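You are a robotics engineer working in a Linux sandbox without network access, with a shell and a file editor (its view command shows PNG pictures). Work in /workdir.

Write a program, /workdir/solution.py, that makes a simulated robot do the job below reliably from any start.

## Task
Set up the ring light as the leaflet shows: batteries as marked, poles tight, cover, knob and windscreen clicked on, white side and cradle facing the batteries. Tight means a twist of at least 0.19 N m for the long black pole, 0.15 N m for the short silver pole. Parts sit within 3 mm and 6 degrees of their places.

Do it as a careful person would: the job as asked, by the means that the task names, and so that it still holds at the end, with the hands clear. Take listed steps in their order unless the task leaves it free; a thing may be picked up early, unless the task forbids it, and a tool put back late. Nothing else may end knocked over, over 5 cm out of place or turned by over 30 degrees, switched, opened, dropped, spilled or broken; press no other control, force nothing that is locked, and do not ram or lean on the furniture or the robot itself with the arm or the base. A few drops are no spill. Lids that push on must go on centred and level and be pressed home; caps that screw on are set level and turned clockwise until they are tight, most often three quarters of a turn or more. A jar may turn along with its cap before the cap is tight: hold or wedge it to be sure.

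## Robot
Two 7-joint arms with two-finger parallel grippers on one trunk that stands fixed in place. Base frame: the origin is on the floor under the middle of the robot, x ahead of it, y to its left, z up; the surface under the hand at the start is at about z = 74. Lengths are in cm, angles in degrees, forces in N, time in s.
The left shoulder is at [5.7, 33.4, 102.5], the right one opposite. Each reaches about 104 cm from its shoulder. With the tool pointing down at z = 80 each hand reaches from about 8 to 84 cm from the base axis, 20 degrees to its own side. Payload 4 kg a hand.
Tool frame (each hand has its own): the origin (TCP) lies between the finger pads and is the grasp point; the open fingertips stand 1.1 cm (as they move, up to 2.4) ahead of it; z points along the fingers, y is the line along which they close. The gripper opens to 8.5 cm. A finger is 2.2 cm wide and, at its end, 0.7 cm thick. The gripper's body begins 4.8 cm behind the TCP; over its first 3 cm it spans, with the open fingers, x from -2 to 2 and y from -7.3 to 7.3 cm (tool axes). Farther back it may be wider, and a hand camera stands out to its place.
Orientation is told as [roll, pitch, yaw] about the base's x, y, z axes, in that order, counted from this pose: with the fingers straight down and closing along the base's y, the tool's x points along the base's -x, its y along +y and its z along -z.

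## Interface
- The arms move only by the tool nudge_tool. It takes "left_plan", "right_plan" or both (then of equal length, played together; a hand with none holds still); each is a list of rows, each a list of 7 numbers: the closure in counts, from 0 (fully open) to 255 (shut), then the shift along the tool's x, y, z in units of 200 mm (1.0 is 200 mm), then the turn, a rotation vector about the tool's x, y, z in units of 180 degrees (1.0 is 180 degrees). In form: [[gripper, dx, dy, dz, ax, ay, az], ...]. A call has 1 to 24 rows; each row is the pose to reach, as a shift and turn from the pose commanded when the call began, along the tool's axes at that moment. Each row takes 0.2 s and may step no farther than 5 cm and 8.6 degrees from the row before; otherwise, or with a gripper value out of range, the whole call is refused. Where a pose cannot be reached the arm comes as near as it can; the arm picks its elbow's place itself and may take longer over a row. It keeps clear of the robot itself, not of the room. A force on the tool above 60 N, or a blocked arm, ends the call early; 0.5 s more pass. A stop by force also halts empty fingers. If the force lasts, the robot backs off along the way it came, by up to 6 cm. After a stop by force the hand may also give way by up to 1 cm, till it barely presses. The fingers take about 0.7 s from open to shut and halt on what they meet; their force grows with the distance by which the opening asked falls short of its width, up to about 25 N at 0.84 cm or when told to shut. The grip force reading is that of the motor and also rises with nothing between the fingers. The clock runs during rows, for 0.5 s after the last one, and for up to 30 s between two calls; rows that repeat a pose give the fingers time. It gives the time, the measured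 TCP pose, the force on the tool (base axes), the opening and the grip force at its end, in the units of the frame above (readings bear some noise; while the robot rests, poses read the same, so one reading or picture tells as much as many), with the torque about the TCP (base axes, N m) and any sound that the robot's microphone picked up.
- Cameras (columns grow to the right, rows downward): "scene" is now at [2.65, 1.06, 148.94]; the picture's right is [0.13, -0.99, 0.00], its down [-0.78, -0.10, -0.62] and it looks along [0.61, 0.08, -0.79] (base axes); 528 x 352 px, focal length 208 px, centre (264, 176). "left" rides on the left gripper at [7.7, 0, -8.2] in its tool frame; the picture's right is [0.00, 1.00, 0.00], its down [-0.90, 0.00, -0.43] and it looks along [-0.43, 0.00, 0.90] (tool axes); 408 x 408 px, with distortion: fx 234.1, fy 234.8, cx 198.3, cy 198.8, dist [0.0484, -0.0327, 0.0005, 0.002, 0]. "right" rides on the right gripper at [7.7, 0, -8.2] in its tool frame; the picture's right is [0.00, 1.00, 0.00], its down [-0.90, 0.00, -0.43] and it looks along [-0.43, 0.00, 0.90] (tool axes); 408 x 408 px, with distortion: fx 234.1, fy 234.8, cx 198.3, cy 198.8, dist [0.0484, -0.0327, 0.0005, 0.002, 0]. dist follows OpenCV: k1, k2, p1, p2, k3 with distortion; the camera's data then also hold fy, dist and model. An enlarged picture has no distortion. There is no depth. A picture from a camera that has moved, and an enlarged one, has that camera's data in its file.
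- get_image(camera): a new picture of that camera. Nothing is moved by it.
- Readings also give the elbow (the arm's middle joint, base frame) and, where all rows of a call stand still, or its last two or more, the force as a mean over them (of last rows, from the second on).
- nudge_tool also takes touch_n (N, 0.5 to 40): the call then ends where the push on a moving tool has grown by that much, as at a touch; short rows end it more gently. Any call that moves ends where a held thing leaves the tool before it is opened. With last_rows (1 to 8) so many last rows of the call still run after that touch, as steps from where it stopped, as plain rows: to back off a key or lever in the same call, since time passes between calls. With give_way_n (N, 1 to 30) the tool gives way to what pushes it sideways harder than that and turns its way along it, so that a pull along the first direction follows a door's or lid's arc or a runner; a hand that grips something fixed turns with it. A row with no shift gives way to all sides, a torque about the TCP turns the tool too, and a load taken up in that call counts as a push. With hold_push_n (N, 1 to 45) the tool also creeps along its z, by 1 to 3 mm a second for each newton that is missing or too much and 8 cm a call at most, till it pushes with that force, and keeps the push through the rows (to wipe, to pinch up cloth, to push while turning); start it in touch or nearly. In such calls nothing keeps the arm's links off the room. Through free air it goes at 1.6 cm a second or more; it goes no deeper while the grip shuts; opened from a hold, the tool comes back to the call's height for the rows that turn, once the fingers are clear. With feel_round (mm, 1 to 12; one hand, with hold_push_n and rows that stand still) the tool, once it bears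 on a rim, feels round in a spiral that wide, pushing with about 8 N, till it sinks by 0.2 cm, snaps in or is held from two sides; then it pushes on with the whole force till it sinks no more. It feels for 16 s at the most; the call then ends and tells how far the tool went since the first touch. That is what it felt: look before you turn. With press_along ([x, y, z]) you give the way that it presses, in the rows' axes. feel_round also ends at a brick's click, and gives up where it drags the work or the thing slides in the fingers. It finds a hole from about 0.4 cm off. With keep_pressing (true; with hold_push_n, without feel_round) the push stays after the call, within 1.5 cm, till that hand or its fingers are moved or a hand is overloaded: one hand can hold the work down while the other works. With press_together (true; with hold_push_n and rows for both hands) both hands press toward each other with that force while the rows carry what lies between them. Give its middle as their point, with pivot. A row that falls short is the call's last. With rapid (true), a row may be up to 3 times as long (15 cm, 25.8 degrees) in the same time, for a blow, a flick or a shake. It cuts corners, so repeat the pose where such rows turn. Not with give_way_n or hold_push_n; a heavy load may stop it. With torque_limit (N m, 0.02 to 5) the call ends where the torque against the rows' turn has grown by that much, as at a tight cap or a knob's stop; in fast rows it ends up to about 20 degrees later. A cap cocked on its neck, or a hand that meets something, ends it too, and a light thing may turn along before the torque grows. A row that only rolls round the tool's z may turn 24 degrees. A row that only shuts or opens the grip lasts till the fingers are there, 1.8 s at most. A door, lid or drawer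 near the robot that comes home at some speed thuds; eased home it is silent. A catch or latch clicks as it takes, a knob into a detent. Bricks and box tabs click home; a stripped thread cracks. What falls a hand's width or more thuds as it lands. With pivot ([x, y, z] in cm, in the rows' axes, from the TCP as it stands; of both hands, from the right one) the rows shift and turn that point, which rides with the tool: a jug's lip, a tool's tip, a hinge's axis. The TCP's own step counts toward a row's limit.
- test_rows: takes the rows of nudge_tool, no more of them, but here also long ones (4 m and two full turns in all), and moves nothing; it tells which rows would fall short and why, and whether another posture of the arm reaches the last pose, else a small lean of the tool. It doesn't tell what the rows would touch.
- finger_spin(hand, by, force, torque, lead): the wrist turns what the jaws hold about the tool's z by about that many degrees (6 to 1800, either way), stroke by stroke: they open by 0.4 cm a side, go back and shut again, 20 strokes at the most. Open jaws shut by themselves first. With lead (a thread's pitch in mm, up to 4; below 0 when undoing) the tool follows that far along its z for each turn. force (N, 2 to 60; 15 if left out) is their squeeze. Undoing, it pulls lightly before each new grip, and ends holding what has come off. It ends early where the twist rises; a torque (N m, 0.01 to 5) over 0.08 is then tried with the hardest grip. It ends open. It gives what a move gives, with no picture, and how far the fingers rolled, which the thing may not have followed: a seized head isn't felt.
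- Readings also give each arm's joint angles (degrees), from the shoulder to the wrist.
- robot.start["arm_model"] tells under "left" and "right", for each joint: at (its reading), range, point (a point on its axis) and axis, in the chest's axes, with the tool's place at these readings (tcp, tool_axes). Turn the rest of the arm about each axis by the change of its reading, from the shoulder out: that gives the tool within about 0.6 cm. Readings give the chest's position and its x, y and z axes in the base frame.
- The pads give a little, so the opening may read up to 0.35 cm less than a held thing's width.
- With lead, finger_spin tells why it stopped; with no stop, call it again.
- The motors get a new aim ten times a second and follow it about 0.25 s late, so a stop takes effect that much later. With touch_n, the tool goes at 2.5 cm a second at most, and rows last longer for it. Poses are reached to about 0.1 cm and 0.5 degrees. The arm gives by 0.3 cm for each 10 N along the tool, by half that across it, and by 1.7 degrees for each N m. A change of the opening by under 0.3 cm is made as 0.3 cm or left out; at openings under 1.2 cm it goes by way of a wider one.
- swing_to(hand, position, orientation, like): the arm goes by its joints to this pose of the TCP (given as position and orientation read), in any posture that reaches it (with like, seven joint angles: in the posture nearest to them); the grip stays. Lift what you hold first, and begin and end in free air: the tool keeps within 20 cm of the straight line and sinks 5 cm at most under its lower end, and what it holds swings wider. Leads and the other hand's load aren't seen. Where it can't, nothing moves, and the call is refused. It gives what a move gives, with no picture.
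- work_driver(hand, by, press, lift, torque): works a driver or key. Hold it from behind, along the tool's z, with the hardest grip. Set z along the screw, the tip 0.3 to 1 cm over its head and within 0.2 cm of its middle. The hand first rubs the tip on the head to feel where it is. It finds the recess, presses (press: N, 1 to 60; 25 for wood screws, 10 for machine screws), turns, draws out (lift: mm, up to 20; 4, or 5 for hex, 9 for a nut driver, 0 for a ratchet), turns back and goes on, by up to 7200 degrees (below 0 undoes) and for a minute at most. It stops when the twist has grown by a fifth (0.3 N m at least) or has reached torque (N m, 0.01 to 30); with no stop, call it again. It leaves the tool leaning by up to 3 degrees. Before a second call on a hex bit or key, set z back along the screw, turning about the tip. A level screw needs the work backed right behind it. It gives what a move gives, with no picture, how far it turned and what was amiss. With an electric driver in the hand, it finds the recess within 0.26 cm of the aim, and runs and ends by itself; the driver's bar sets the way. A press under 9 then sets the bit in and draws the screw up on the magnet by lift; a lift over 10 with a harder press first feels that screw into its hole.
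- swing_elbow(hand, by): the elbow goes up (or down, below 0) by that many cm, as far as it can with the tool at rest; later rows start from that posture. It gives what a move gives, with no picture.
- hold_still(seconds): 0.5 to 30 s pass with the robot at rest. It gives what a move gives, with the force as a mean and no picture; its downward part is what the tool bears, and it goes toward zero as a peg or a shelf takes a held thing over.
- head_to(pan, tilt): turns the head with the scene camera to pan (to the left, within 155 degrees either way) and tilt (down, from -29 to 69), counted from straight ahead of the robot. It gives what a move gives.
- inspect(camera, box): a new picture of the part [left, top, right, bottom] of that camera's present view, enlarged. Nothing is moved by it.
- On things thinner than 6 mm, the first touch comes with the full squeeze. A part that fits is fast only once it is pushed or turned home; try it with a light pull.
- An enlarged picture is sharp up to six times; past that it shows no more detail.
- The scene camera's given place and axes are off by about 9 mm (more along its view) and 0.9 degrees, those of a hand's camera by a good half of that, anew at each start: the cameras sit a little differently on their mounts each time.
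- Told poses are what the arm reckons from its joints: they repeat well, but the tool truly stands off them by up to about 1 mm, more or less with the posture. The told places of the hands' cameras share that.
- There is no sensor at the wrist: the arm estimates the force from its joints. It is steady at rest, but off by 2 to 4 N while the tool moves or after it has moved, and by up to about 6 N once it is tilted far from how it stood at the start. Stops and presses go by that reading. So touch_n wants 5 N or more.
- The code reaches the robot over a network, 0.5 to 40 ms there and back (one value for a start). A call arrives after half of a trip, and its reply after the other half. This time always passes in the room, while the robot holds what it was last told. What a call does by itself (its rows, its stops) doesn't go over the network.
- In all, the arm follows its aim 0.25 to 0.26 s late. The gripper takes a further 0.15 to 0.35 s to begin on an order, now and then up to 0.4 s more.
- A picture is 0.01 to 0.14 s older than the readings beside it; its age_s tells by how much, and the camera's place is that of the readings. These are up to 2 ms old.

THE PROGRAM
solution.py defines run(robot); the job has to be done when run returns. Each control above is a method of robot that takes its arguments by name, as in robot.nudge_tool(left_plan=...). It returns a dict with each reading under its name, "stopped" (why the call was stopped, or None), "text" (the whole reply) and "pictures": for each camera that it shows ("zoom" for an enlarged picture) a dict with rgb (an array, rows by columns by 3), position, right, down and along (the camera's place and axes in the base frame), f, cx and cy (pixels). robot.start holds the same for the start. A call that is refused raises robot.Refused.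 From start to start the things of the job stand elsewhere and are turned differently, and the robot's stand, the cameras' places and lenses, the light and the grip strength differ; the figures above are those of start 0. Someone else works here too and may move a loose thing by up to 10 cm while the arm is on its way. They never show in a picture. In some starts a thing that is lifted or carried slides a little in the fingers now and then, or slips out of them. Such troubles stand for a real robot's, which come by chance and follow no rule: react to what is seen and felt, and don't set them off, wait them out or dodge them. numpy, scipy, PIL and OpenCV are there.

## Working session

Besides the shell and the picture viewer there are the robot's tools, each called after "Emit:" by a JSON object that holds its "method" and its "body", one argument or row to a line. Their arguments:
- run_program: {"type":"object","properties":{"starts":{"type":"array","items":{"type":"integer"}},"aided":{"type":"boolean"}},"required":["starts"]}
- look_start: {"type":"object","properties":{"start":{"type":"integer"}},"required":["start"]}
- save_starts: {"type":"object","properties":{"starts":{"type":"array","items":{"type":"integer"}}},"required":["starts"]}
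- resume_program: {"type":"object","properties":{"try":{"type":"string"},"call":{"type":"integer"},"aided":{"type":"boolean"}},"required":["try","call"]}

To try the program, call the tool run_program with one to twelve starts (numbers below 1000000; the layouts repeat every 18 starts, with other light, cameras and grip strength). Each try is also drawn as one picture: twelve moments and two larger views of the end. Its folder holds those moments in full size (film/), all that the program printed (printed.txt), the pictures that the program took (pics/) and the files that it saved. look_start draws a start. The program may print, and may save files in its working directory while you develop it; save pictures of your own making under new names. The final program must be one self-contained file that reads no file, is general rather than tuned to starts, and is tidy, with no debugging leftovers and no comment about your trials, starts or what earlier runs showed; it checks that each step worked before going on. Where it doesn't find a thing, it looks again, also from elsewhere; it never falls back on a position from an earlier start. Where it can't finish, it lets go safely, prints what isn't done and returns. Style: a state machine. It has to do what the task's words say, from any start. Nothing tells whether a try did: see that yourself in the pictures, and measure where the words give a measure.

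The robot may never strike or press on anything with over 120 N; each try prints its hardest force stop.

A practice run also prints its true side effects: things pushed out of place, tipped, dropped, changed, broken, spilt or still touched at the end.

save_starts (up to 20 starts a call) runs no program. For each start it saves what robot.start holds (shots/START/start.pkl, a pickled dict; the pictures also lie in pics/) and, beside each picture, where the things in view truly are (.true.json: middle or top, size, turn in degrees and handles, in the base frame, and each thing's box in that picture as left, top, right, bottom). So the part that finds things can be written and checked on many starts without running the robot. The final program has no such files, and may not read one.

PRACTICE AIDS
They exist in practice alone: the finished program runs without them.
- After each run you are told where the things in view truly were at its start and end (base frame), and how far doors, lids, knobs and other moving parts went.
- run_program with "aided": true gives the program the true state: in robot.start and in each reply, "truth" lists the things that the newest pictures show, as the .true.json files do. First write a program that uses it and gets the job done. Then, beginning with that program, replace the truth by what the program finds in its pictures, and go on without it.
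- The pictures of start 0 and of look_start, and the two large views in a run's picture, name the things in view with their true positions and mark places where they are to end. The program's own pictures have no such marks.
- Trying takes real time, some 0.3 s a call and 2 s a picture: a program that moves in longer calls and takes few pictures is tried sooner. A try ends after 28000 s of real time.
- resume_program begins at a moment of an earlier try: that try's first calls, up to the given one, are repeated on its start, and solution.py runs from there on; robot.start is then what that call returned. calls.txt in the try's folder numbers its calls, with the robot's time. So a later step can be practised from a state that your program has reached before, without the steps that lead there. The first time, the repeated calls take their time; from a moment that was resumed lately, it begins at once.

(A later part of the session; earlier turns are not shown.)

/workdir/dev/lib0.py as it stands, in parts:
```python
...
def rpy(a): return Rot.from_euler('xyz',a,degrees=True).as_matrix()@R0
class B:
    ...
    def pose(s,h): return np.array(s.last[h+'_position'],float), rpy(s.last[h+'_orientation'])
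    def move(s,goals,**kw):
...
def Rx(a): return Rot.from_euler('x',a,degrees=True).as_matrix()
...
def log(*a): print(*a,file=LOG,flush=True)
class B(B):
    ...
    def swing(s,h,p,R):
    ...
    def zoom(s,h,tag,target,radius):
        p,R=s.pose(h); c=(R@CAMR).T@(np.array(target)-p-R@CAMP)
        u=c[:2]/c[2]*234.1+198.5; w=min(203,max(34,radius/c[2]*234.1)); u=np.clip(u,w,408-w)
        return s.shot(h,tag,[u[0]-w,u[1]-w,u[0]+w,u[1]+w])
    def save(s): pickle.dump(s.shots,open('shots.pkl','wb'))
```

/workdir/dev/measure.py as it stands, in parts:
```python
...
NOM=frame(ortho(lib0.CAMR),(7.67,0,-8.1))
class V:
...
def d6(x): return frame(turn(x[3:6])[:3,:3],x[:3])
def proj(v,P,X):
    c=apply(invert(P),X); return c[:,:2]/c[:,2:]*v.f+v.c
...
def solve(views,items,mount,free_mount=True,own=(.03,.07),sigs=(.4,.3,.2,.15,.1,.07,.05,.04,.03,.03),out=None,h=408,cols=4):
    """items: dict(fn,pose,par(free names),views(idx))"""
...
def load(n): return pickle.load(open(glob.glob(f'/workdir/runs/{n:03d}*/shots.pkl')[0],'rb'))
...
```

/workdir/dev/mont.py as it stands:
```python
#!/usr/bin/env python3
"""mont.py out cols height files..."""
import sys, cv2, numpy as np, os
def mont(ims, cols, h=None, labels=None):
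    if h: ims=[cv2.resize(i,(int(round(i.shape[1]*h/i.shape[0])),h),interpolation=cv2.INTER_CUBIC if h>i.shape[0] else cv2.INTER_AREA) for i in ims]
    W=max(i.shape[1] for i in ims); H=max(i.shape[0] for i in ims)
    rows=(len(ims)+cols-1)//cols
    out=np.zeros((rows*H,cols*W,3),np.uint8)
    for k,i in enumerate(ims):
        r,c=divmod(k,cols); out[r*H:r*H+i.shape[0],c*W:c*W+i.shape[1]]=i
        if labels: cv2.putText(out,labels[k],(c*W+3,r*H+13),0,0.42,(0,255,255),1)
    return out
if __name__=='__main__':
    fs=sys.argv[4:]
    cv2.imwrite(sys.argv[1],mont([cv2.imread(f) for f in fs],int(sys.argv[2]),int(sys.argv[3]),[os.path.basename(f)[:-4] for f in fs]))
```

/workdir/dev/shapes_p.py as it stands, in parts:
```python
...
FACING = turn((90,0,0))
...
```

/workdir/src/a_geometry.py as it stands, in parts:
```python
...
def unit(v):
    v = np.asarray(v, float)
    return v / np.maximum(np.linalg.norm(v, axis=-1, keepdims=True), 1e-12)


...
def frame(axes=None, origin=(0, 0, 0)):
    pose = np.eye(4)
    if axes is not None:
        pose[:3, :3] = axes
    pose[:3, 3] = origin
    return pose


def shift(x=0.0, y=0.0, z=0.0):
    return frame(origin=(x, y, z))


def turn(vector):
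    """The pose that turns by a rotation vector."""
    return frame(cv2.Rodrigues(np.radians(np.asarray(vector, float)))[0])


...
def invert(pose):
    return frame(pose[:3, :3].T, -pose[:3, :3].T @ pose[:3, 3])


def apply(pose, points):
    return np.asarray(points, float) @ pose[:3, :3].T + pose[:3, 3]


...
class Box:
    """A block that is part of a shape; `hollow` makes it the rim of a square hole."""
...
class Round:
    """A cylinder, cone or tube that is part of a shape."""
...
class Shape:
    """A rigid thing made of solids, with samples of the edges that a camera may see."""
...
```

View /workdir/v/a.png

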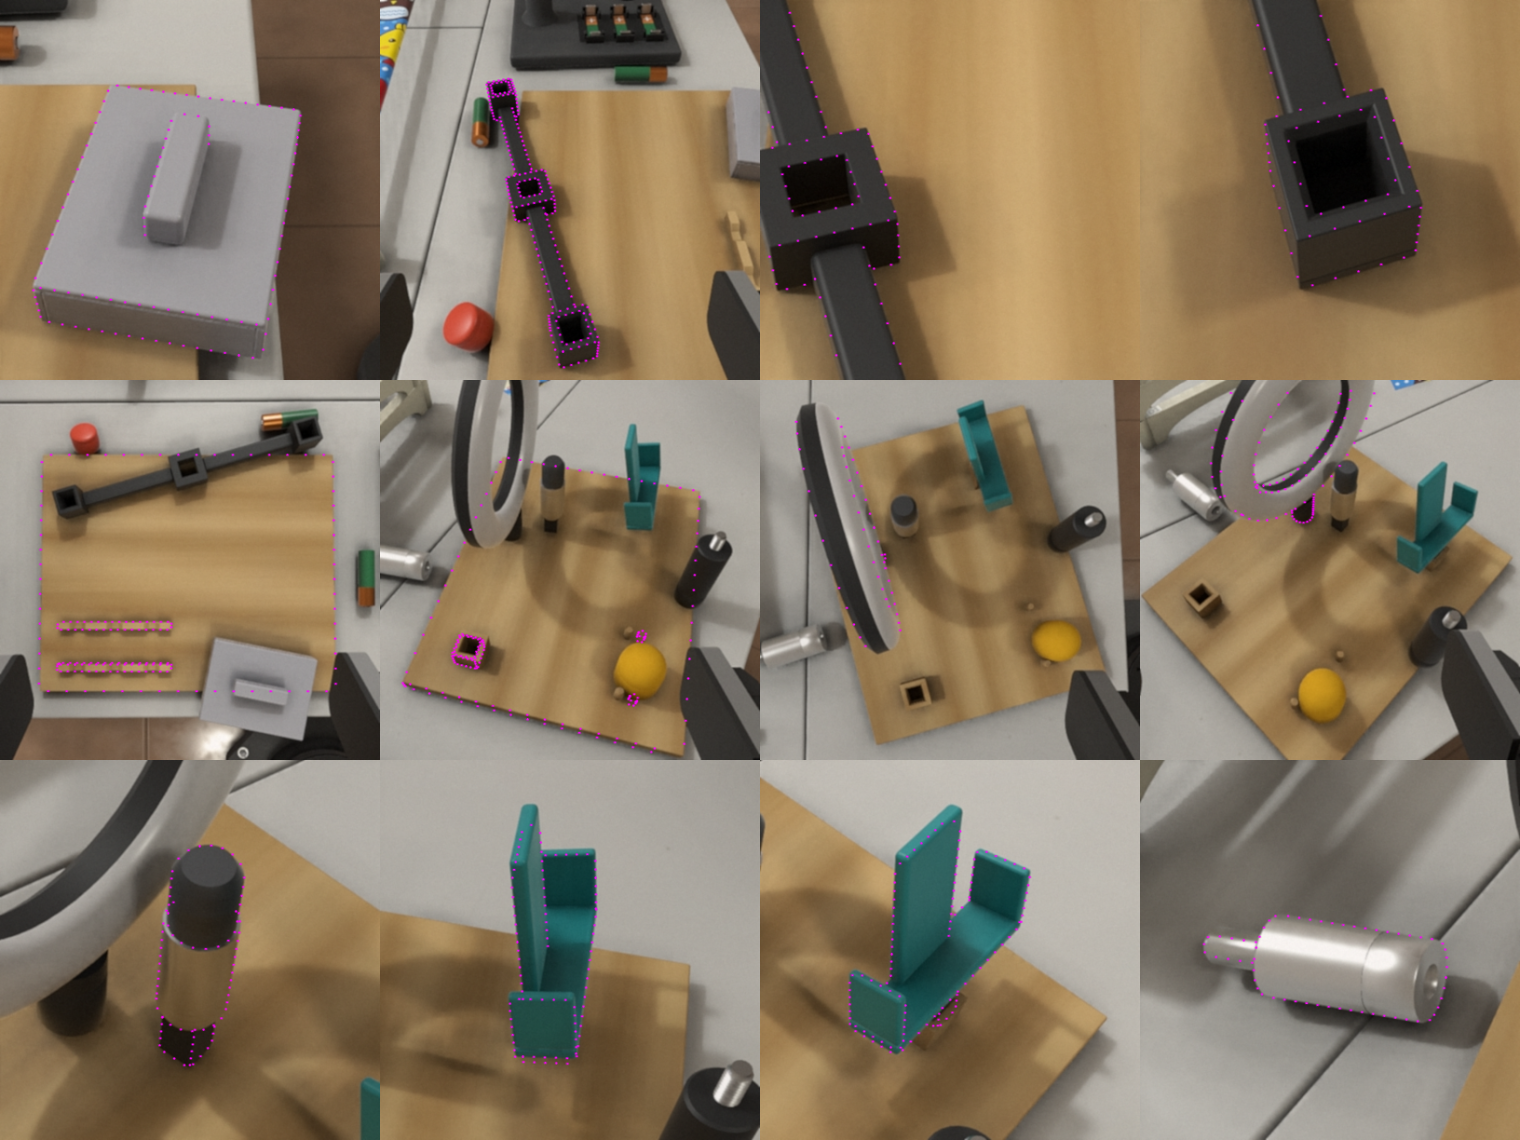

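```bash
cd /workdir
cat dev/lib0.py - > solution.py <<'EOF'
def run(robot):
    b=B(robot)
    def grip(h,g):
        b.grip[h]=g; b.last=robot.nudge_tool(**{h+'_plan':[[g,0,0,0,0,0,0]]}); log('grip',g,b.last[h+'_opening'],b.last[h+'_grasp_force'],b.last['t'])
    def mv(h,p,R,**k):
        r=b.move({h:(p,R)},**k); log('mv',h,b.pose(h)[0]-p,np.round(r[h+'_joint angles']),r['t'],r['stopped'])
    def show(name,c,r,h,o):
        sg=1 if h=='right' else -1
        P=np.array([52,-sg*(8+c),112.])
        for k,R in enumerate([rpy([0,0,180]),rpy([0,0,90*sg]),Rx(sg*55)@rpy([0,0,90*sg]),rpy([0,0,90*sg])]):
            mv(h,P,R)
            if k==0: b.zoom(h,name+'_own',P+R[:,2]*c,r)
            if k<3: b.zoom(o,name,P+R[:,2]*c,r)
            if r>5.5 and k in(1,2) and name!='bar': b.zoom(o,name+'_end',P+R[:,2]*(2*c-.5),2.5)
    def job(h,o,name,P,yaw,c,r,g=255,back=True):
        R=rpy([0,0,yaw]);P=np.array(P);up=np.array([min(P[0],60),P[1],106])
        mv(h,up,R); grip(h,90); mv(h,P+[0,0,4],R); mv(h,P,R,touch_n=8); grip(h,g)
        mv(h,P+[0,0,4],R); mv(h,up,R)
        show(name,c,r,h,o)
        mv(h,up,R); mv(h,P+[0,0,4],R); mv(h,P,R,touch_n=8); grip(h,90);mv(h,P+[0,0,4],R); mv(h,up,R)
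        b.save()
    t=time.time();r=robot.test_rows(left_plan=[[0,0,0,0,0,0,.5],[0,0,0,0,0,0,1],[0,-3,0,0,0,0,0]]);log(time.time()-t,{k:v for k,v in r.items() if k not in('truth',)})
    b.swing('left',[50,30,110],rpy([0,0,-90])); b.swing('right',[50,-20,110],rpy([0,0,90]))
    mv('left',[52,16,106],Rx(-100)@rpy([0,0,-90]))
    for yaw in(90,180):
        mv('right',[52,-25,102],rpy([0,0,yaw]))
        b.zoom('left','arm',[52,-25,116],22)
        for g in(0,128,215,255):
            if yaw==90 and g!=215: continue
            grip('right',g); b.zoom('left','hand',[52,-25,107],10)
    mv('right',[52,-25,102],rpy([0,0,90]))
    for g in(0,128,255):
        grip('right',g); b.zoom('left','hand',[52,-25,107],10)
    job('right','left','black',[47.5,-24.2,81.5],196,2.2,5)
    job('right','left','wind',[48.5,-15.3,77.9],90,.9,3,165)
    job('right','left','cradle',[54.97,-29.88,83.2],106,3.6,6)
    job('right','left','ring',[64.3,-22.5,93.3],106,8.9,10.5)
    b.save()
EOF
```

```text
(no output)
```

Emit:
{"method": "run_program", "body": {
  "starts": [0],
  "aided": true
}}

```text
start 0: the program ran to its end; ended at 167 s after 113 calls; force stops 0; side effects: none; picture: runs/008_start0/film.png
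truly, at the start (base frame, cm): ring light foot middle [58.5, 7.0, 77.8], turned -90.0 degrees; crossbar middle [60.6, 31.3, 76.3], turned -90.0 degrees; small light ring middle [64.3, -22.5, 84.4], turned -74.0 degrees; phone cradle middle [54.2, -30.1, 79.6], turned -74.0 degrees; microphone middle [61.3, -24.8, 79.3], turned 111.0 degrees; battery middle [53.5, 15.3, 74.7], turned -180.0 degrees; battery middle [52.0, 50.1, 74.7], turned -11.0 degrees; battery middle [66.8, 21.9, 74.7], turned 95.0 degrees; battery cover middle [44.2, 25.5, 76.7], turned 168.0 degrees; dimmer knob middle [66.1, 40.4, 75.4], turned -6.0 degrees; long black pole middle [47.5, -24.2, 79.3], turned 108.0 degrees; short silver pole middle [71.7, -14.6, 75.3], turned -72.0 degrees; foam windscreen middle [48.5, -15.3, 77.0], turned 147.0 degrees; battery parts board middle [54.1, 31.3, 74.9], turned -90.0 degrees; ring parts board middle [57.2, -21.4, 75.5], turned -74.0 degrees
truly, at the end (base frame, cm): ring light foot middle [58.5, 7.0, 77.8], turned -90.0 degrees; crossbar middle [60.6, 31.3, 76.3], turned -90.0 degrees; small light ring middle [64.3, -22.6, 84.4], turned -74.0 degrees; phone cradle middle [54.3, -30.2, 79.6], turned -74.0 degrees; microphone middle [61.3, -24.8, 79.3], turned 111.0 degrees; battery middle [53.5, 15.3, 74.7], turned -180.0 degrees; battery middle [52.0, 50.1, 74.7], turned -11.0 degrees; battery middle [66.8, 21.9, 74.7], turned 95.0 degrees; battery cover middle [44.2, 25.5, 76.7], turned 168.0 degrees; dimmer knob middle [66.1, 40.4, 75.4], turned -6.0 degrees; long black pole middle [47.4, -24.2, 79.3], turned 109.0 degrees; short silver pole middle [71.7, -14.6, 75.3], turned -72.0 degrees; foam windscreen middle [48.5, -15.4, 77.0],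 turned 153.0 degrees; ring parts board middle [57.2, -21.4, 75.5], turned -74.0 degrees; battery parts board middle [54.1, 31.3, 74.9], turned -90.0 degrees
```

```bash
cd /workdir; head -5 runs/008*/log.txt | cut -c1-900; tail -n +6 runs/008*/log.txt | grep -v None | cut -c1-150 | paste -sd'|'; python3 - <<'EOF'
import pickle,sys,cv2,glob
sys.path.insert(0,'dev')
from mont import mont
S=pickle.load(open(glob.glob('runs/008*/shots.pkl')[0],'rb'))
idx=range(len(S))
cv2.imwrite('v/a.png',mont([S[i]['rgb'][:,:,::-1] for i in idx],6,260,[f"{i} {S[i]['tag']}" for i in idx]))
EOF
```

```text
0.5677075386047363 {'stopped': None, 'text': 'left hand would fall short: row 1, 2, 3 (row 1: joint 6, 7 at its end (1 is at the shoulder); short by 0.2 cm and 25.0 degrees; no clear posture reaches the last pose from here)', 'left hand would fall short': 'row 1, 2, 3 (row 1: joint 6, 7 at its end (1 is at the shoulder); short by 0.2 cm and 25.0 degrees; no clear posture reaches the last pose from here)', 'pictures': {}}
swing left 5.9 12.9 [  4.  18.  -0.  75.   0.  87. -94.] [  3.  17.  -1.  76.   1.  87. -94.] [-0.04  0.02 -0.04] None
swing right 6.2 13.1 [  16.   20.    0.   72.   -0.   88. -106.] [  18.   20.    3.   72.   -1.   88. -105.] [-0.01 -0.05 -0.02] None
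mv left [ 0.1  -0.05  0.09] [-29.  54. -20.  99. -73.  93. -32.] 29.1 None
mv right [-0.01  0.    0.04] [ 11.  23.   2.  82.  -1.  75. -99.] 30.3 None
grip 215 1.36 0.2 31.8|grip 0 8.52 0.0 36.4|grip 128 4.24 0.1 37.7|grip 215 1.32 0.1 39.1|grip 255 0.0 18.5 40.3|grip 0 8.52 0.1 44.8|grip 128 4.2 0.0 46.1|grip 255 0.0 20.1 47.5|grip 90 5.56 0.0 52.2|grip 255 2.48 24.7 57.3|grip 90 5.48 0.1 76.3|grip 90 5.48 0.1 82.7|grip 165 3.08 2.2 87.6|mv right [ 0.01 -0.05 -0.04] [  22.   41.   -0.  103.    0.   36. -112.] 105.3 stopped in row 1 (right hand): the held thing left the tool; the comman|grip 90 5.52 0.1 106.6|grip 90 5.52 0.0 111.3|grip 255 0.6 23.9 116.5|grip 90 5.56 0.0 136.9|grip 90 5.52 0.2 142.6|grip 255 2.12 25.4 147.5|grip 90 5.56 0.0 164.8
```

View /workdir/v/a.png

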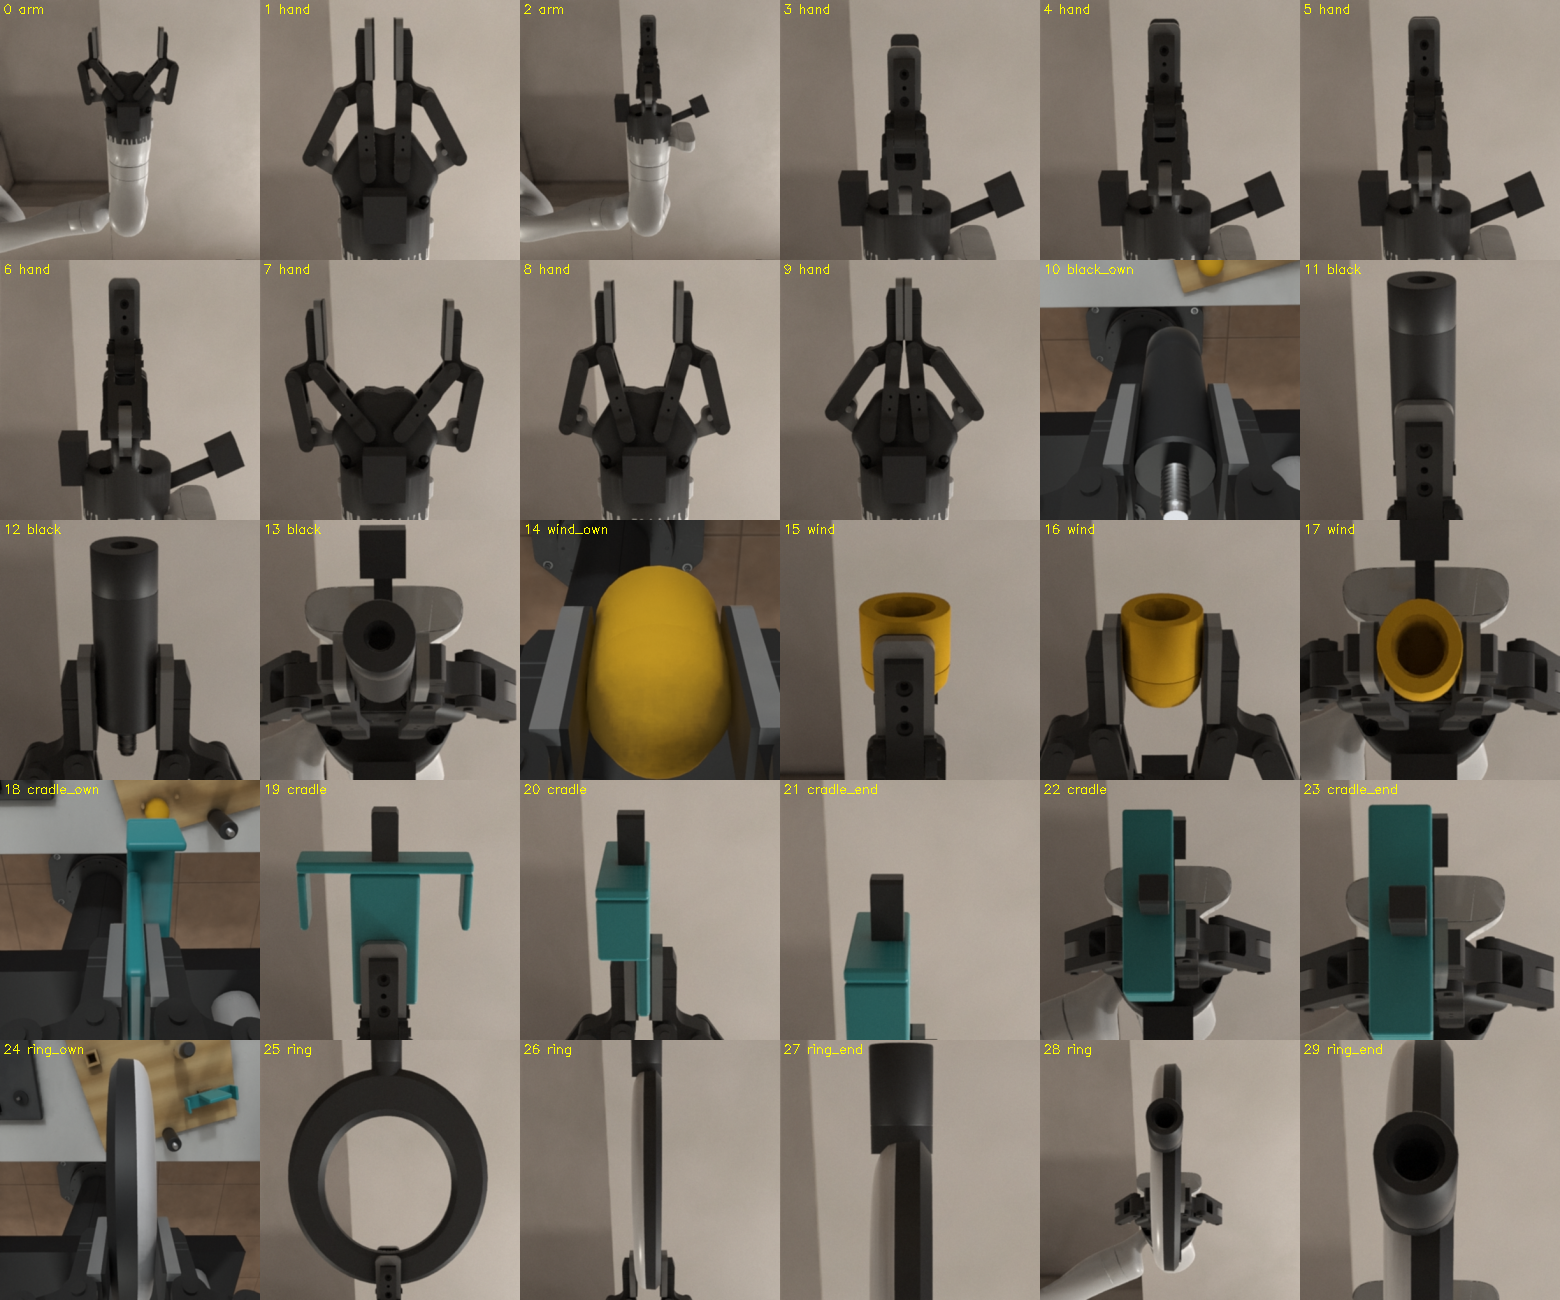

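```bash
cd /workdir; export OMP_NUM_THREADS=1 OPENBLAS_NUM_THREADS=1; cat >> dev/shapes_p.py <<'EOF'
def ring(r=8,b=5.5,c=10.6,y0=-.9,y1=0.1,y2=1.2,sr=1.15,sz=2.8,f=.5,fb=.3,dr=.15,db=.15):
    P=shift(z=c)@FACING
    return Shape(Round(sr,(0,sz),'dark',rims=(True,False)),Round(r,(y0,y1),'dark',pose=P,bore=b,fillet=(fb,0)),Round(r-dr,(y1,y2),'white',pose=P,bore=b+db,fillet=(0,f),rims=(False,True)))
def pads(w=4,t=.7,tip=2.4,l=3.75,b=2.2,f=.0):
    return Shape(*[Box((b,t),(tip-l,tip),'dark',(0,e*(w+t)/2),fillet=f) for e in(-1,1)])
EOF
cat > /tmp/m3.py <<'EOF'
exec(open('/workdir/dev/measure.py').read())
m=np.array([0.336,-0.063,-0.463,0.08,0.055,0.401])
S=load(8); out=[]
def tool(i): return frame(lib0.rpy(S[i]['read']['right_orientation']),S[i]['read']['right_position'])
g=[]
for i,ax in((7,1),(1,1),(5,0),(2,0)):
    v=V(S[i],'tcp'); k=22 if i!=2 else 11
    u,z=np.meshgrid((np.arange(440)-(220 if ax else 176))/k,-(np.arange(440)-66)/k)
    X=np.zeros(u.shape+(3,));X[...,ax]=u;X[...,2]=z
    q=proj(v,v.told@d6(m),apply(tool(i),X.reshape(-1,3))).reshape(440,440,2).astype(np.float32)
    im=cv2.remap((255*(v.rgb[:,:,::-1]/255.)**.6).astype(np.uint8),q[...,0],q[...,1],1)
    for a in range(0,440,22):
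        im[a,:]=im[a,:]*.7+np.array([255,0,0])*.3;im[:,a]=im[:,a]*.7+np.array([255,0,0])*.3
        if a%44==0: cv2.putText(im,'%d'%u[0,a],(a,10),0,.35,(0,0,255)); cv2.putText(im,'%d'%z[a+22,0],(0,a+22),0,.35,(0,0,255))
    g.append(im)
def go(idx,fn,off,par,show,damp=[1,1,1,.01,.01,.01]):
    its=[dict(fn=fn,pose=tool(i)@off,views=[k],damp=[1,1,1,10,10,100]) for k,i in enumerate(idx)]
    views=[V(S[i],'tcp') for i in idx]
    for v,i in zip(views,idx): v.told=invert(tool(i))@v.told
    it=dict(fn=fn,pose=off,par=par.split(),damp=damp)
    _,ims=solve(views,[it],m,False,own=(.04,.08),sigs=(.3,.2,.2,.15,.1,.07,.05,.04,.03,.02)); g.extend(ims[k] for k in show)
F=turn((180,0,0))
go([11,12,13],black,shift(z=6.4)@F,'r h sr',[1],[1,1,1,.01,.01,1e8])
go([19,20,21,22,23],cradle,shift(0,-.8,8.1)@F@turn((0,0,180)),'pw pz w d t sw sz bw bt by h',[0])
go([19,20,21,22,23],cradle,shift(0,.8,8.1)@F,'pw pz w d t sw sz bw bt by h',[])
go([25,26,27,28,29],ring,shift(0,.1,18.2)@F@turn((0,0,180)),'r b c y0 y1 y2 sr f fb dr db',[0,2])
cv2.imwrite('/workdir/v/a.png',mont(g,4,440))
S=load(7)
def go(S,idx,fn,pose,par,damp):
    it=dict(fn=fn,pose=pose,par=par.split(),damp=damp)
    solve([V(S[i],'tcp') for i in idx],[it],m,False,own=(.015,.04),sigs=(.3,.2,.2,.15,.1,.07,.05,.04,.03))
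go(S,[25,29,33],wind,P(48.2,-15.3,75.1,0),'r h f1',[1,1,1e8,1e8,1e8,1e8])
Bd=invert(P(56.762,-21.602,74,-75.057))
for name,pp in(('peg1',((29,(619-380,692-380)),(33,(1294-1140,702-380)))),('peg2',((29,(628-380,630-380)),(33,(1340-1140,654-380))))):
    A=[];b=[]
    for i,u in pp:
        v=V(S[i],'tcp');C=Bd@v.told@d6(m);d=unit(C[:3,:3]@np.r_[(np.array(u)*408/380-v.c)/v.f,1]);M=np.eye(3)-np.outer(d,d);A.append(M);b.append(M@C[:3,3])
    print(name,np.linalg.solve(sum(A),sum(b)))
print(apply(invert(P(57.2,-21.4,74,-74)),[[64.3,-22.5,75.1],[54.2,-30.1,75.1]]))
EOF
time python3 /tmp/m3.py | grep -v mount
```

```text
black [ 0.008 -0.106  6.471] [179.816   0.003   0.222] r=1.23,h=7.04,sr=0.37
cradle [ 0.191 -1.187  8.356] [   0.688 -179.402    2.398] pw=1.49,pz=1.85,w=7.54,d=1.72,t=0.56,sw=0.18,sz=4.84,bw=3.05,bt=0.55,by=0.90,h=9.31
cradle [0.132 0.55  8.089] [-177.31    -0.346    0.624] pw=1.17,pz=2.07,w=7.95,d=2.18,t=0.37,sw=0.36,sz=5.09,bw=3.12,bt=0.47,by=0.88,h=9.06
ring [ 0.16  -0.15  18.127] [  -0.913 -179.982   -0.116] r=7.98,b=5.40,c=10.41,y0=-0.97,y1=-0.52,y2=1.05,sr=1.08,f=0.09,fb=0.40,dr=0.03,db=0.12
wind [ 48.188 -15.266  75.1  ] [-0.  0.  0.] r=1.68,h=3.78,f1=1.35
peg1 [-10.062  -5.475   2.107]
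peg2 [-4.984 -5.46   2.119]
[[ 3.014  6.522  1.1  ]
 [ 7.536 -5.282  1.1  ]]
real	0m5.423s
user	0m5.224s
sys	0m0.133s
```

View /workdir/v/a.png

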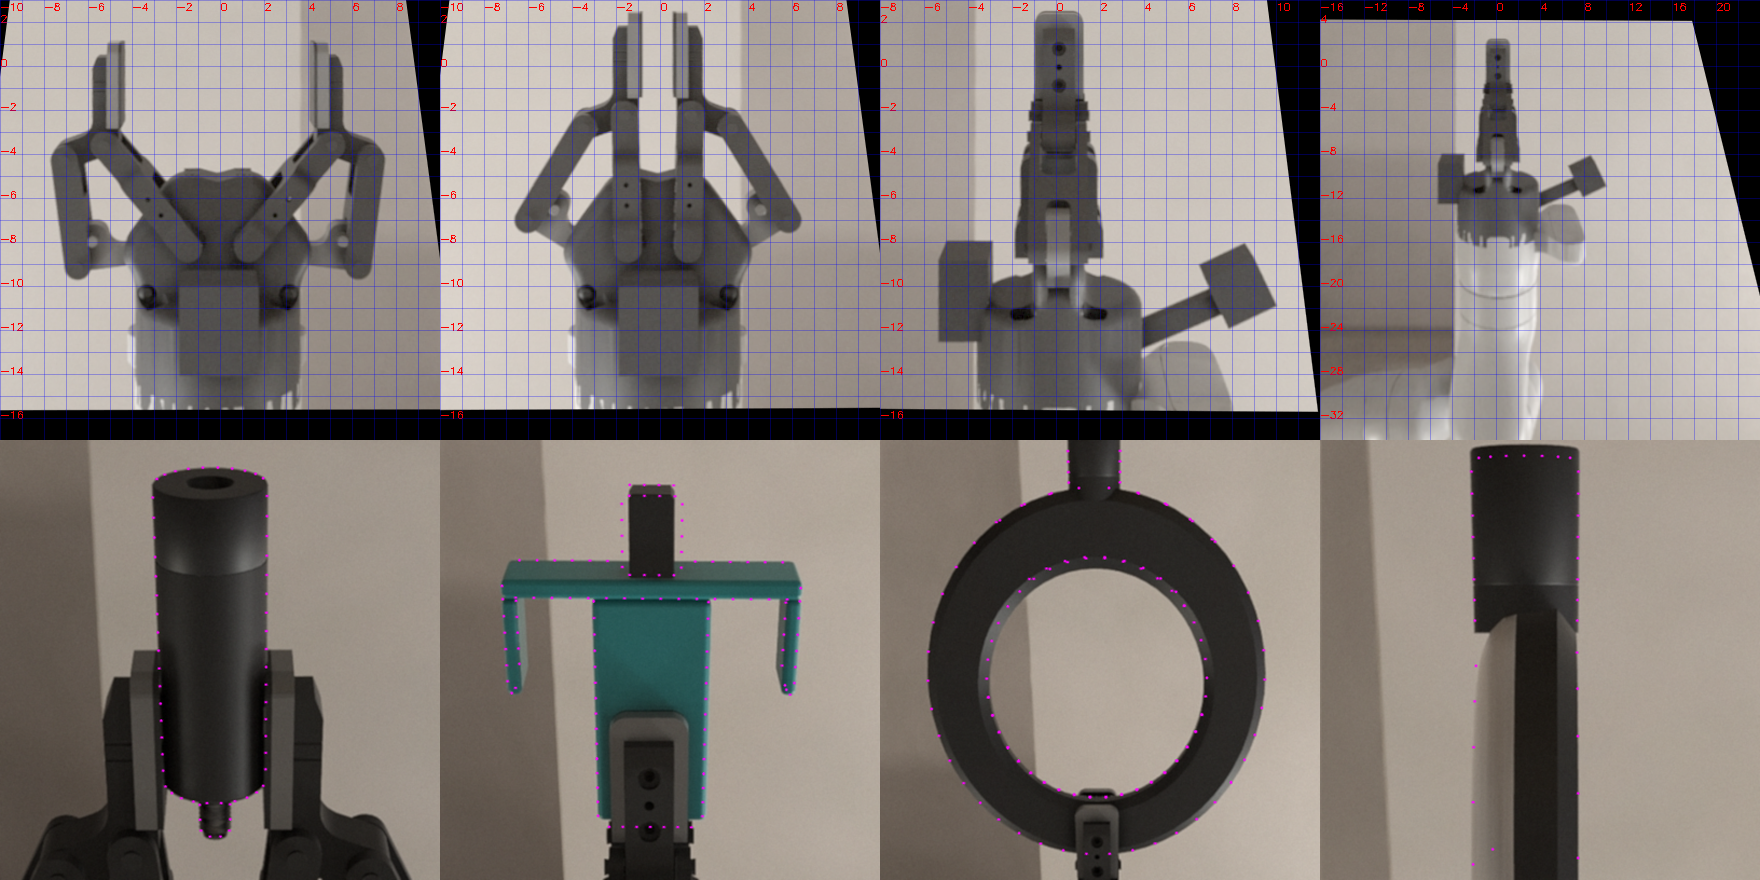

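```bash
cd /workdir; export OMP_NUM_THREADS=1 OPENBLAS_NUM_THREADS=1; cat >> dev/shapes_p.py <<'EOF'
def cradle(pw=1.17,pz=2.1,w=8,d=2.2,t=.45,sw=.4,sz=5.1,bw=3.0,bt=.6,by=.5,h=9,oy=-.3):
    return Shape(Box((pw,pw),(0,pz),'teal'),Box((w,d),(pz,pz+t),'teal',(0,oy),fillet=.1),Box((bw,bt),(pz+.3,h),'teal',(0,by),fillet=.12),*[Box((sw,d),(pz+.3,sz),'teal',(e*(w-sw)/2,oy),fillet=.1) for e in(-1,1)])
EOF
cat > /tmp/m3.py <<'EOF'
exec(open('/workdir/dev/measure.py').read())
m=np.array([0.336,-0.063,-0.463,0.08,0.055,0.401])
S=load(8); g=[]
def tool(i): return frame(lib0.rpy(S[i]['read']['right_orientation']),S[i]['read']['right_position'])
def go(idx,fn,off,par,show,damp=[1,1,1,.01,.01,.01]):
    views=[V(S[i],'tcp') for i in idx]
    for v,i in zip(views,idx): v.told=invert(tool(i))@v.told
    it=dict(fn=fn,pose=off,par=par.split(),damp=damp)
    _,ims=solve(views,[it],m,False,own=(.04,.08),sigs=(.3,.2,.2,.15,.1,.07,.05,.04,.03,.02)); g.extend(ims[k] for k in show)
F=turn((180,0,0))
go([19,20,21,22,23],cradle,shift(0,.5,8.1)@F,'pw pz w d t sw sz bw bt by h oy',[])
S=load(6)
for i,w in((1,8.52),(3,4.24),(5,0)):
    v=V(S[i],'tcp'); v.told=NOM
    it=dict(fn=pads,pose=frame(),par=['w','t','tip'],val=dict(w=w,tip=np.sqrt(5.715**2-(w/2-.52)**2)-3.26),damp=[1e8,1,1e8,1e8,1e8,1e8]);print(it['val'])
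    _,ims=solve([v],[it],m,False,own=(.001,.001),sigs=(.15,.15,.1,.07,.05,.04,.03,.02)); g.append(ims[0][210:370])
v=V(S[42],'tcp')
it=dict(fn=battery,pose=P(52,50.1,74.7,-11)@turn((0,90,0))@shift(z=-2.5),par=['r','h','o'],damp=[1e8,1,1,.01,1e8,1e8]);solve([V(S[43],'tcp')],[it],m,False)
it=dict(fn=knob,pose=P(66.1,40.4,75.4,0)@turn((0,29,0))@shift(z=-.9),par=['r','f1'],damp=[1,1,1e8,.01,.01,1e8]);solve([V(S[i],'tcp') for i in(42,39,44,45)],[it],m,False)
cv2.imwrite('/workdir/v/a.png',mont(g,1,320))
EOF
time python3 /tmp/m3.py | grep -v mount; python3 - <<'EOF'
import sys,glob,cv2
sys.path.insert(0,'/workdir/dev')
from mont import mont
cv2.imwrite('/workdir/v/c.png',mont([cv2.imread(sorted(glob.glob(f'/workdir/runs/005_start{s}/pics/*_zoom.png'))[0])[20:330,:420] for s in range(9,18)],5,220,[str(s) for s in range(9,18)]))
EOF
```

```text
cradle [0.125 0.393 8.118] [179.185   0.15   -0.647] pw=1.17,pz=2.08,w=7.95,d=2.19,t=0.49,sw=0.36,sz=5.14,bw=3.10,bt=0.61,by=0.42,h=9.02,oy=-0.32
{'w': 8.52, 'tip': np.float64(1.0612989945154228)}
pads [ 0.    0.04 -0.  ] [ 0. -0. -0.] w=8.67,tip=1.08,t=0.65
{'w': 4.24, 'tip': np.float64(2.2264583293778877)}
pads [-0.    0.04 -0.  ] [ 0. -0. -0.] w=4.29,tip=2.22,t=0.67
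{'w': 0, 'tip': np.float64(2.4312937896404545)}
pads [-0.     0.059 -0.   ] [-0. -0. -0.] w=0.08,tip=2.40,t=0.55
battery [49.618 50.556 74.7  ] [ 8.308 89.721 -8.308] r=0.68,h=4.96,o=3.30
knob [65.64  40.329 74.622] [-0.689 31.146  0.129] r=1.17,f1=0.27
real	0m3.995s
user	0m3.808s
sys	0m0.144s
```

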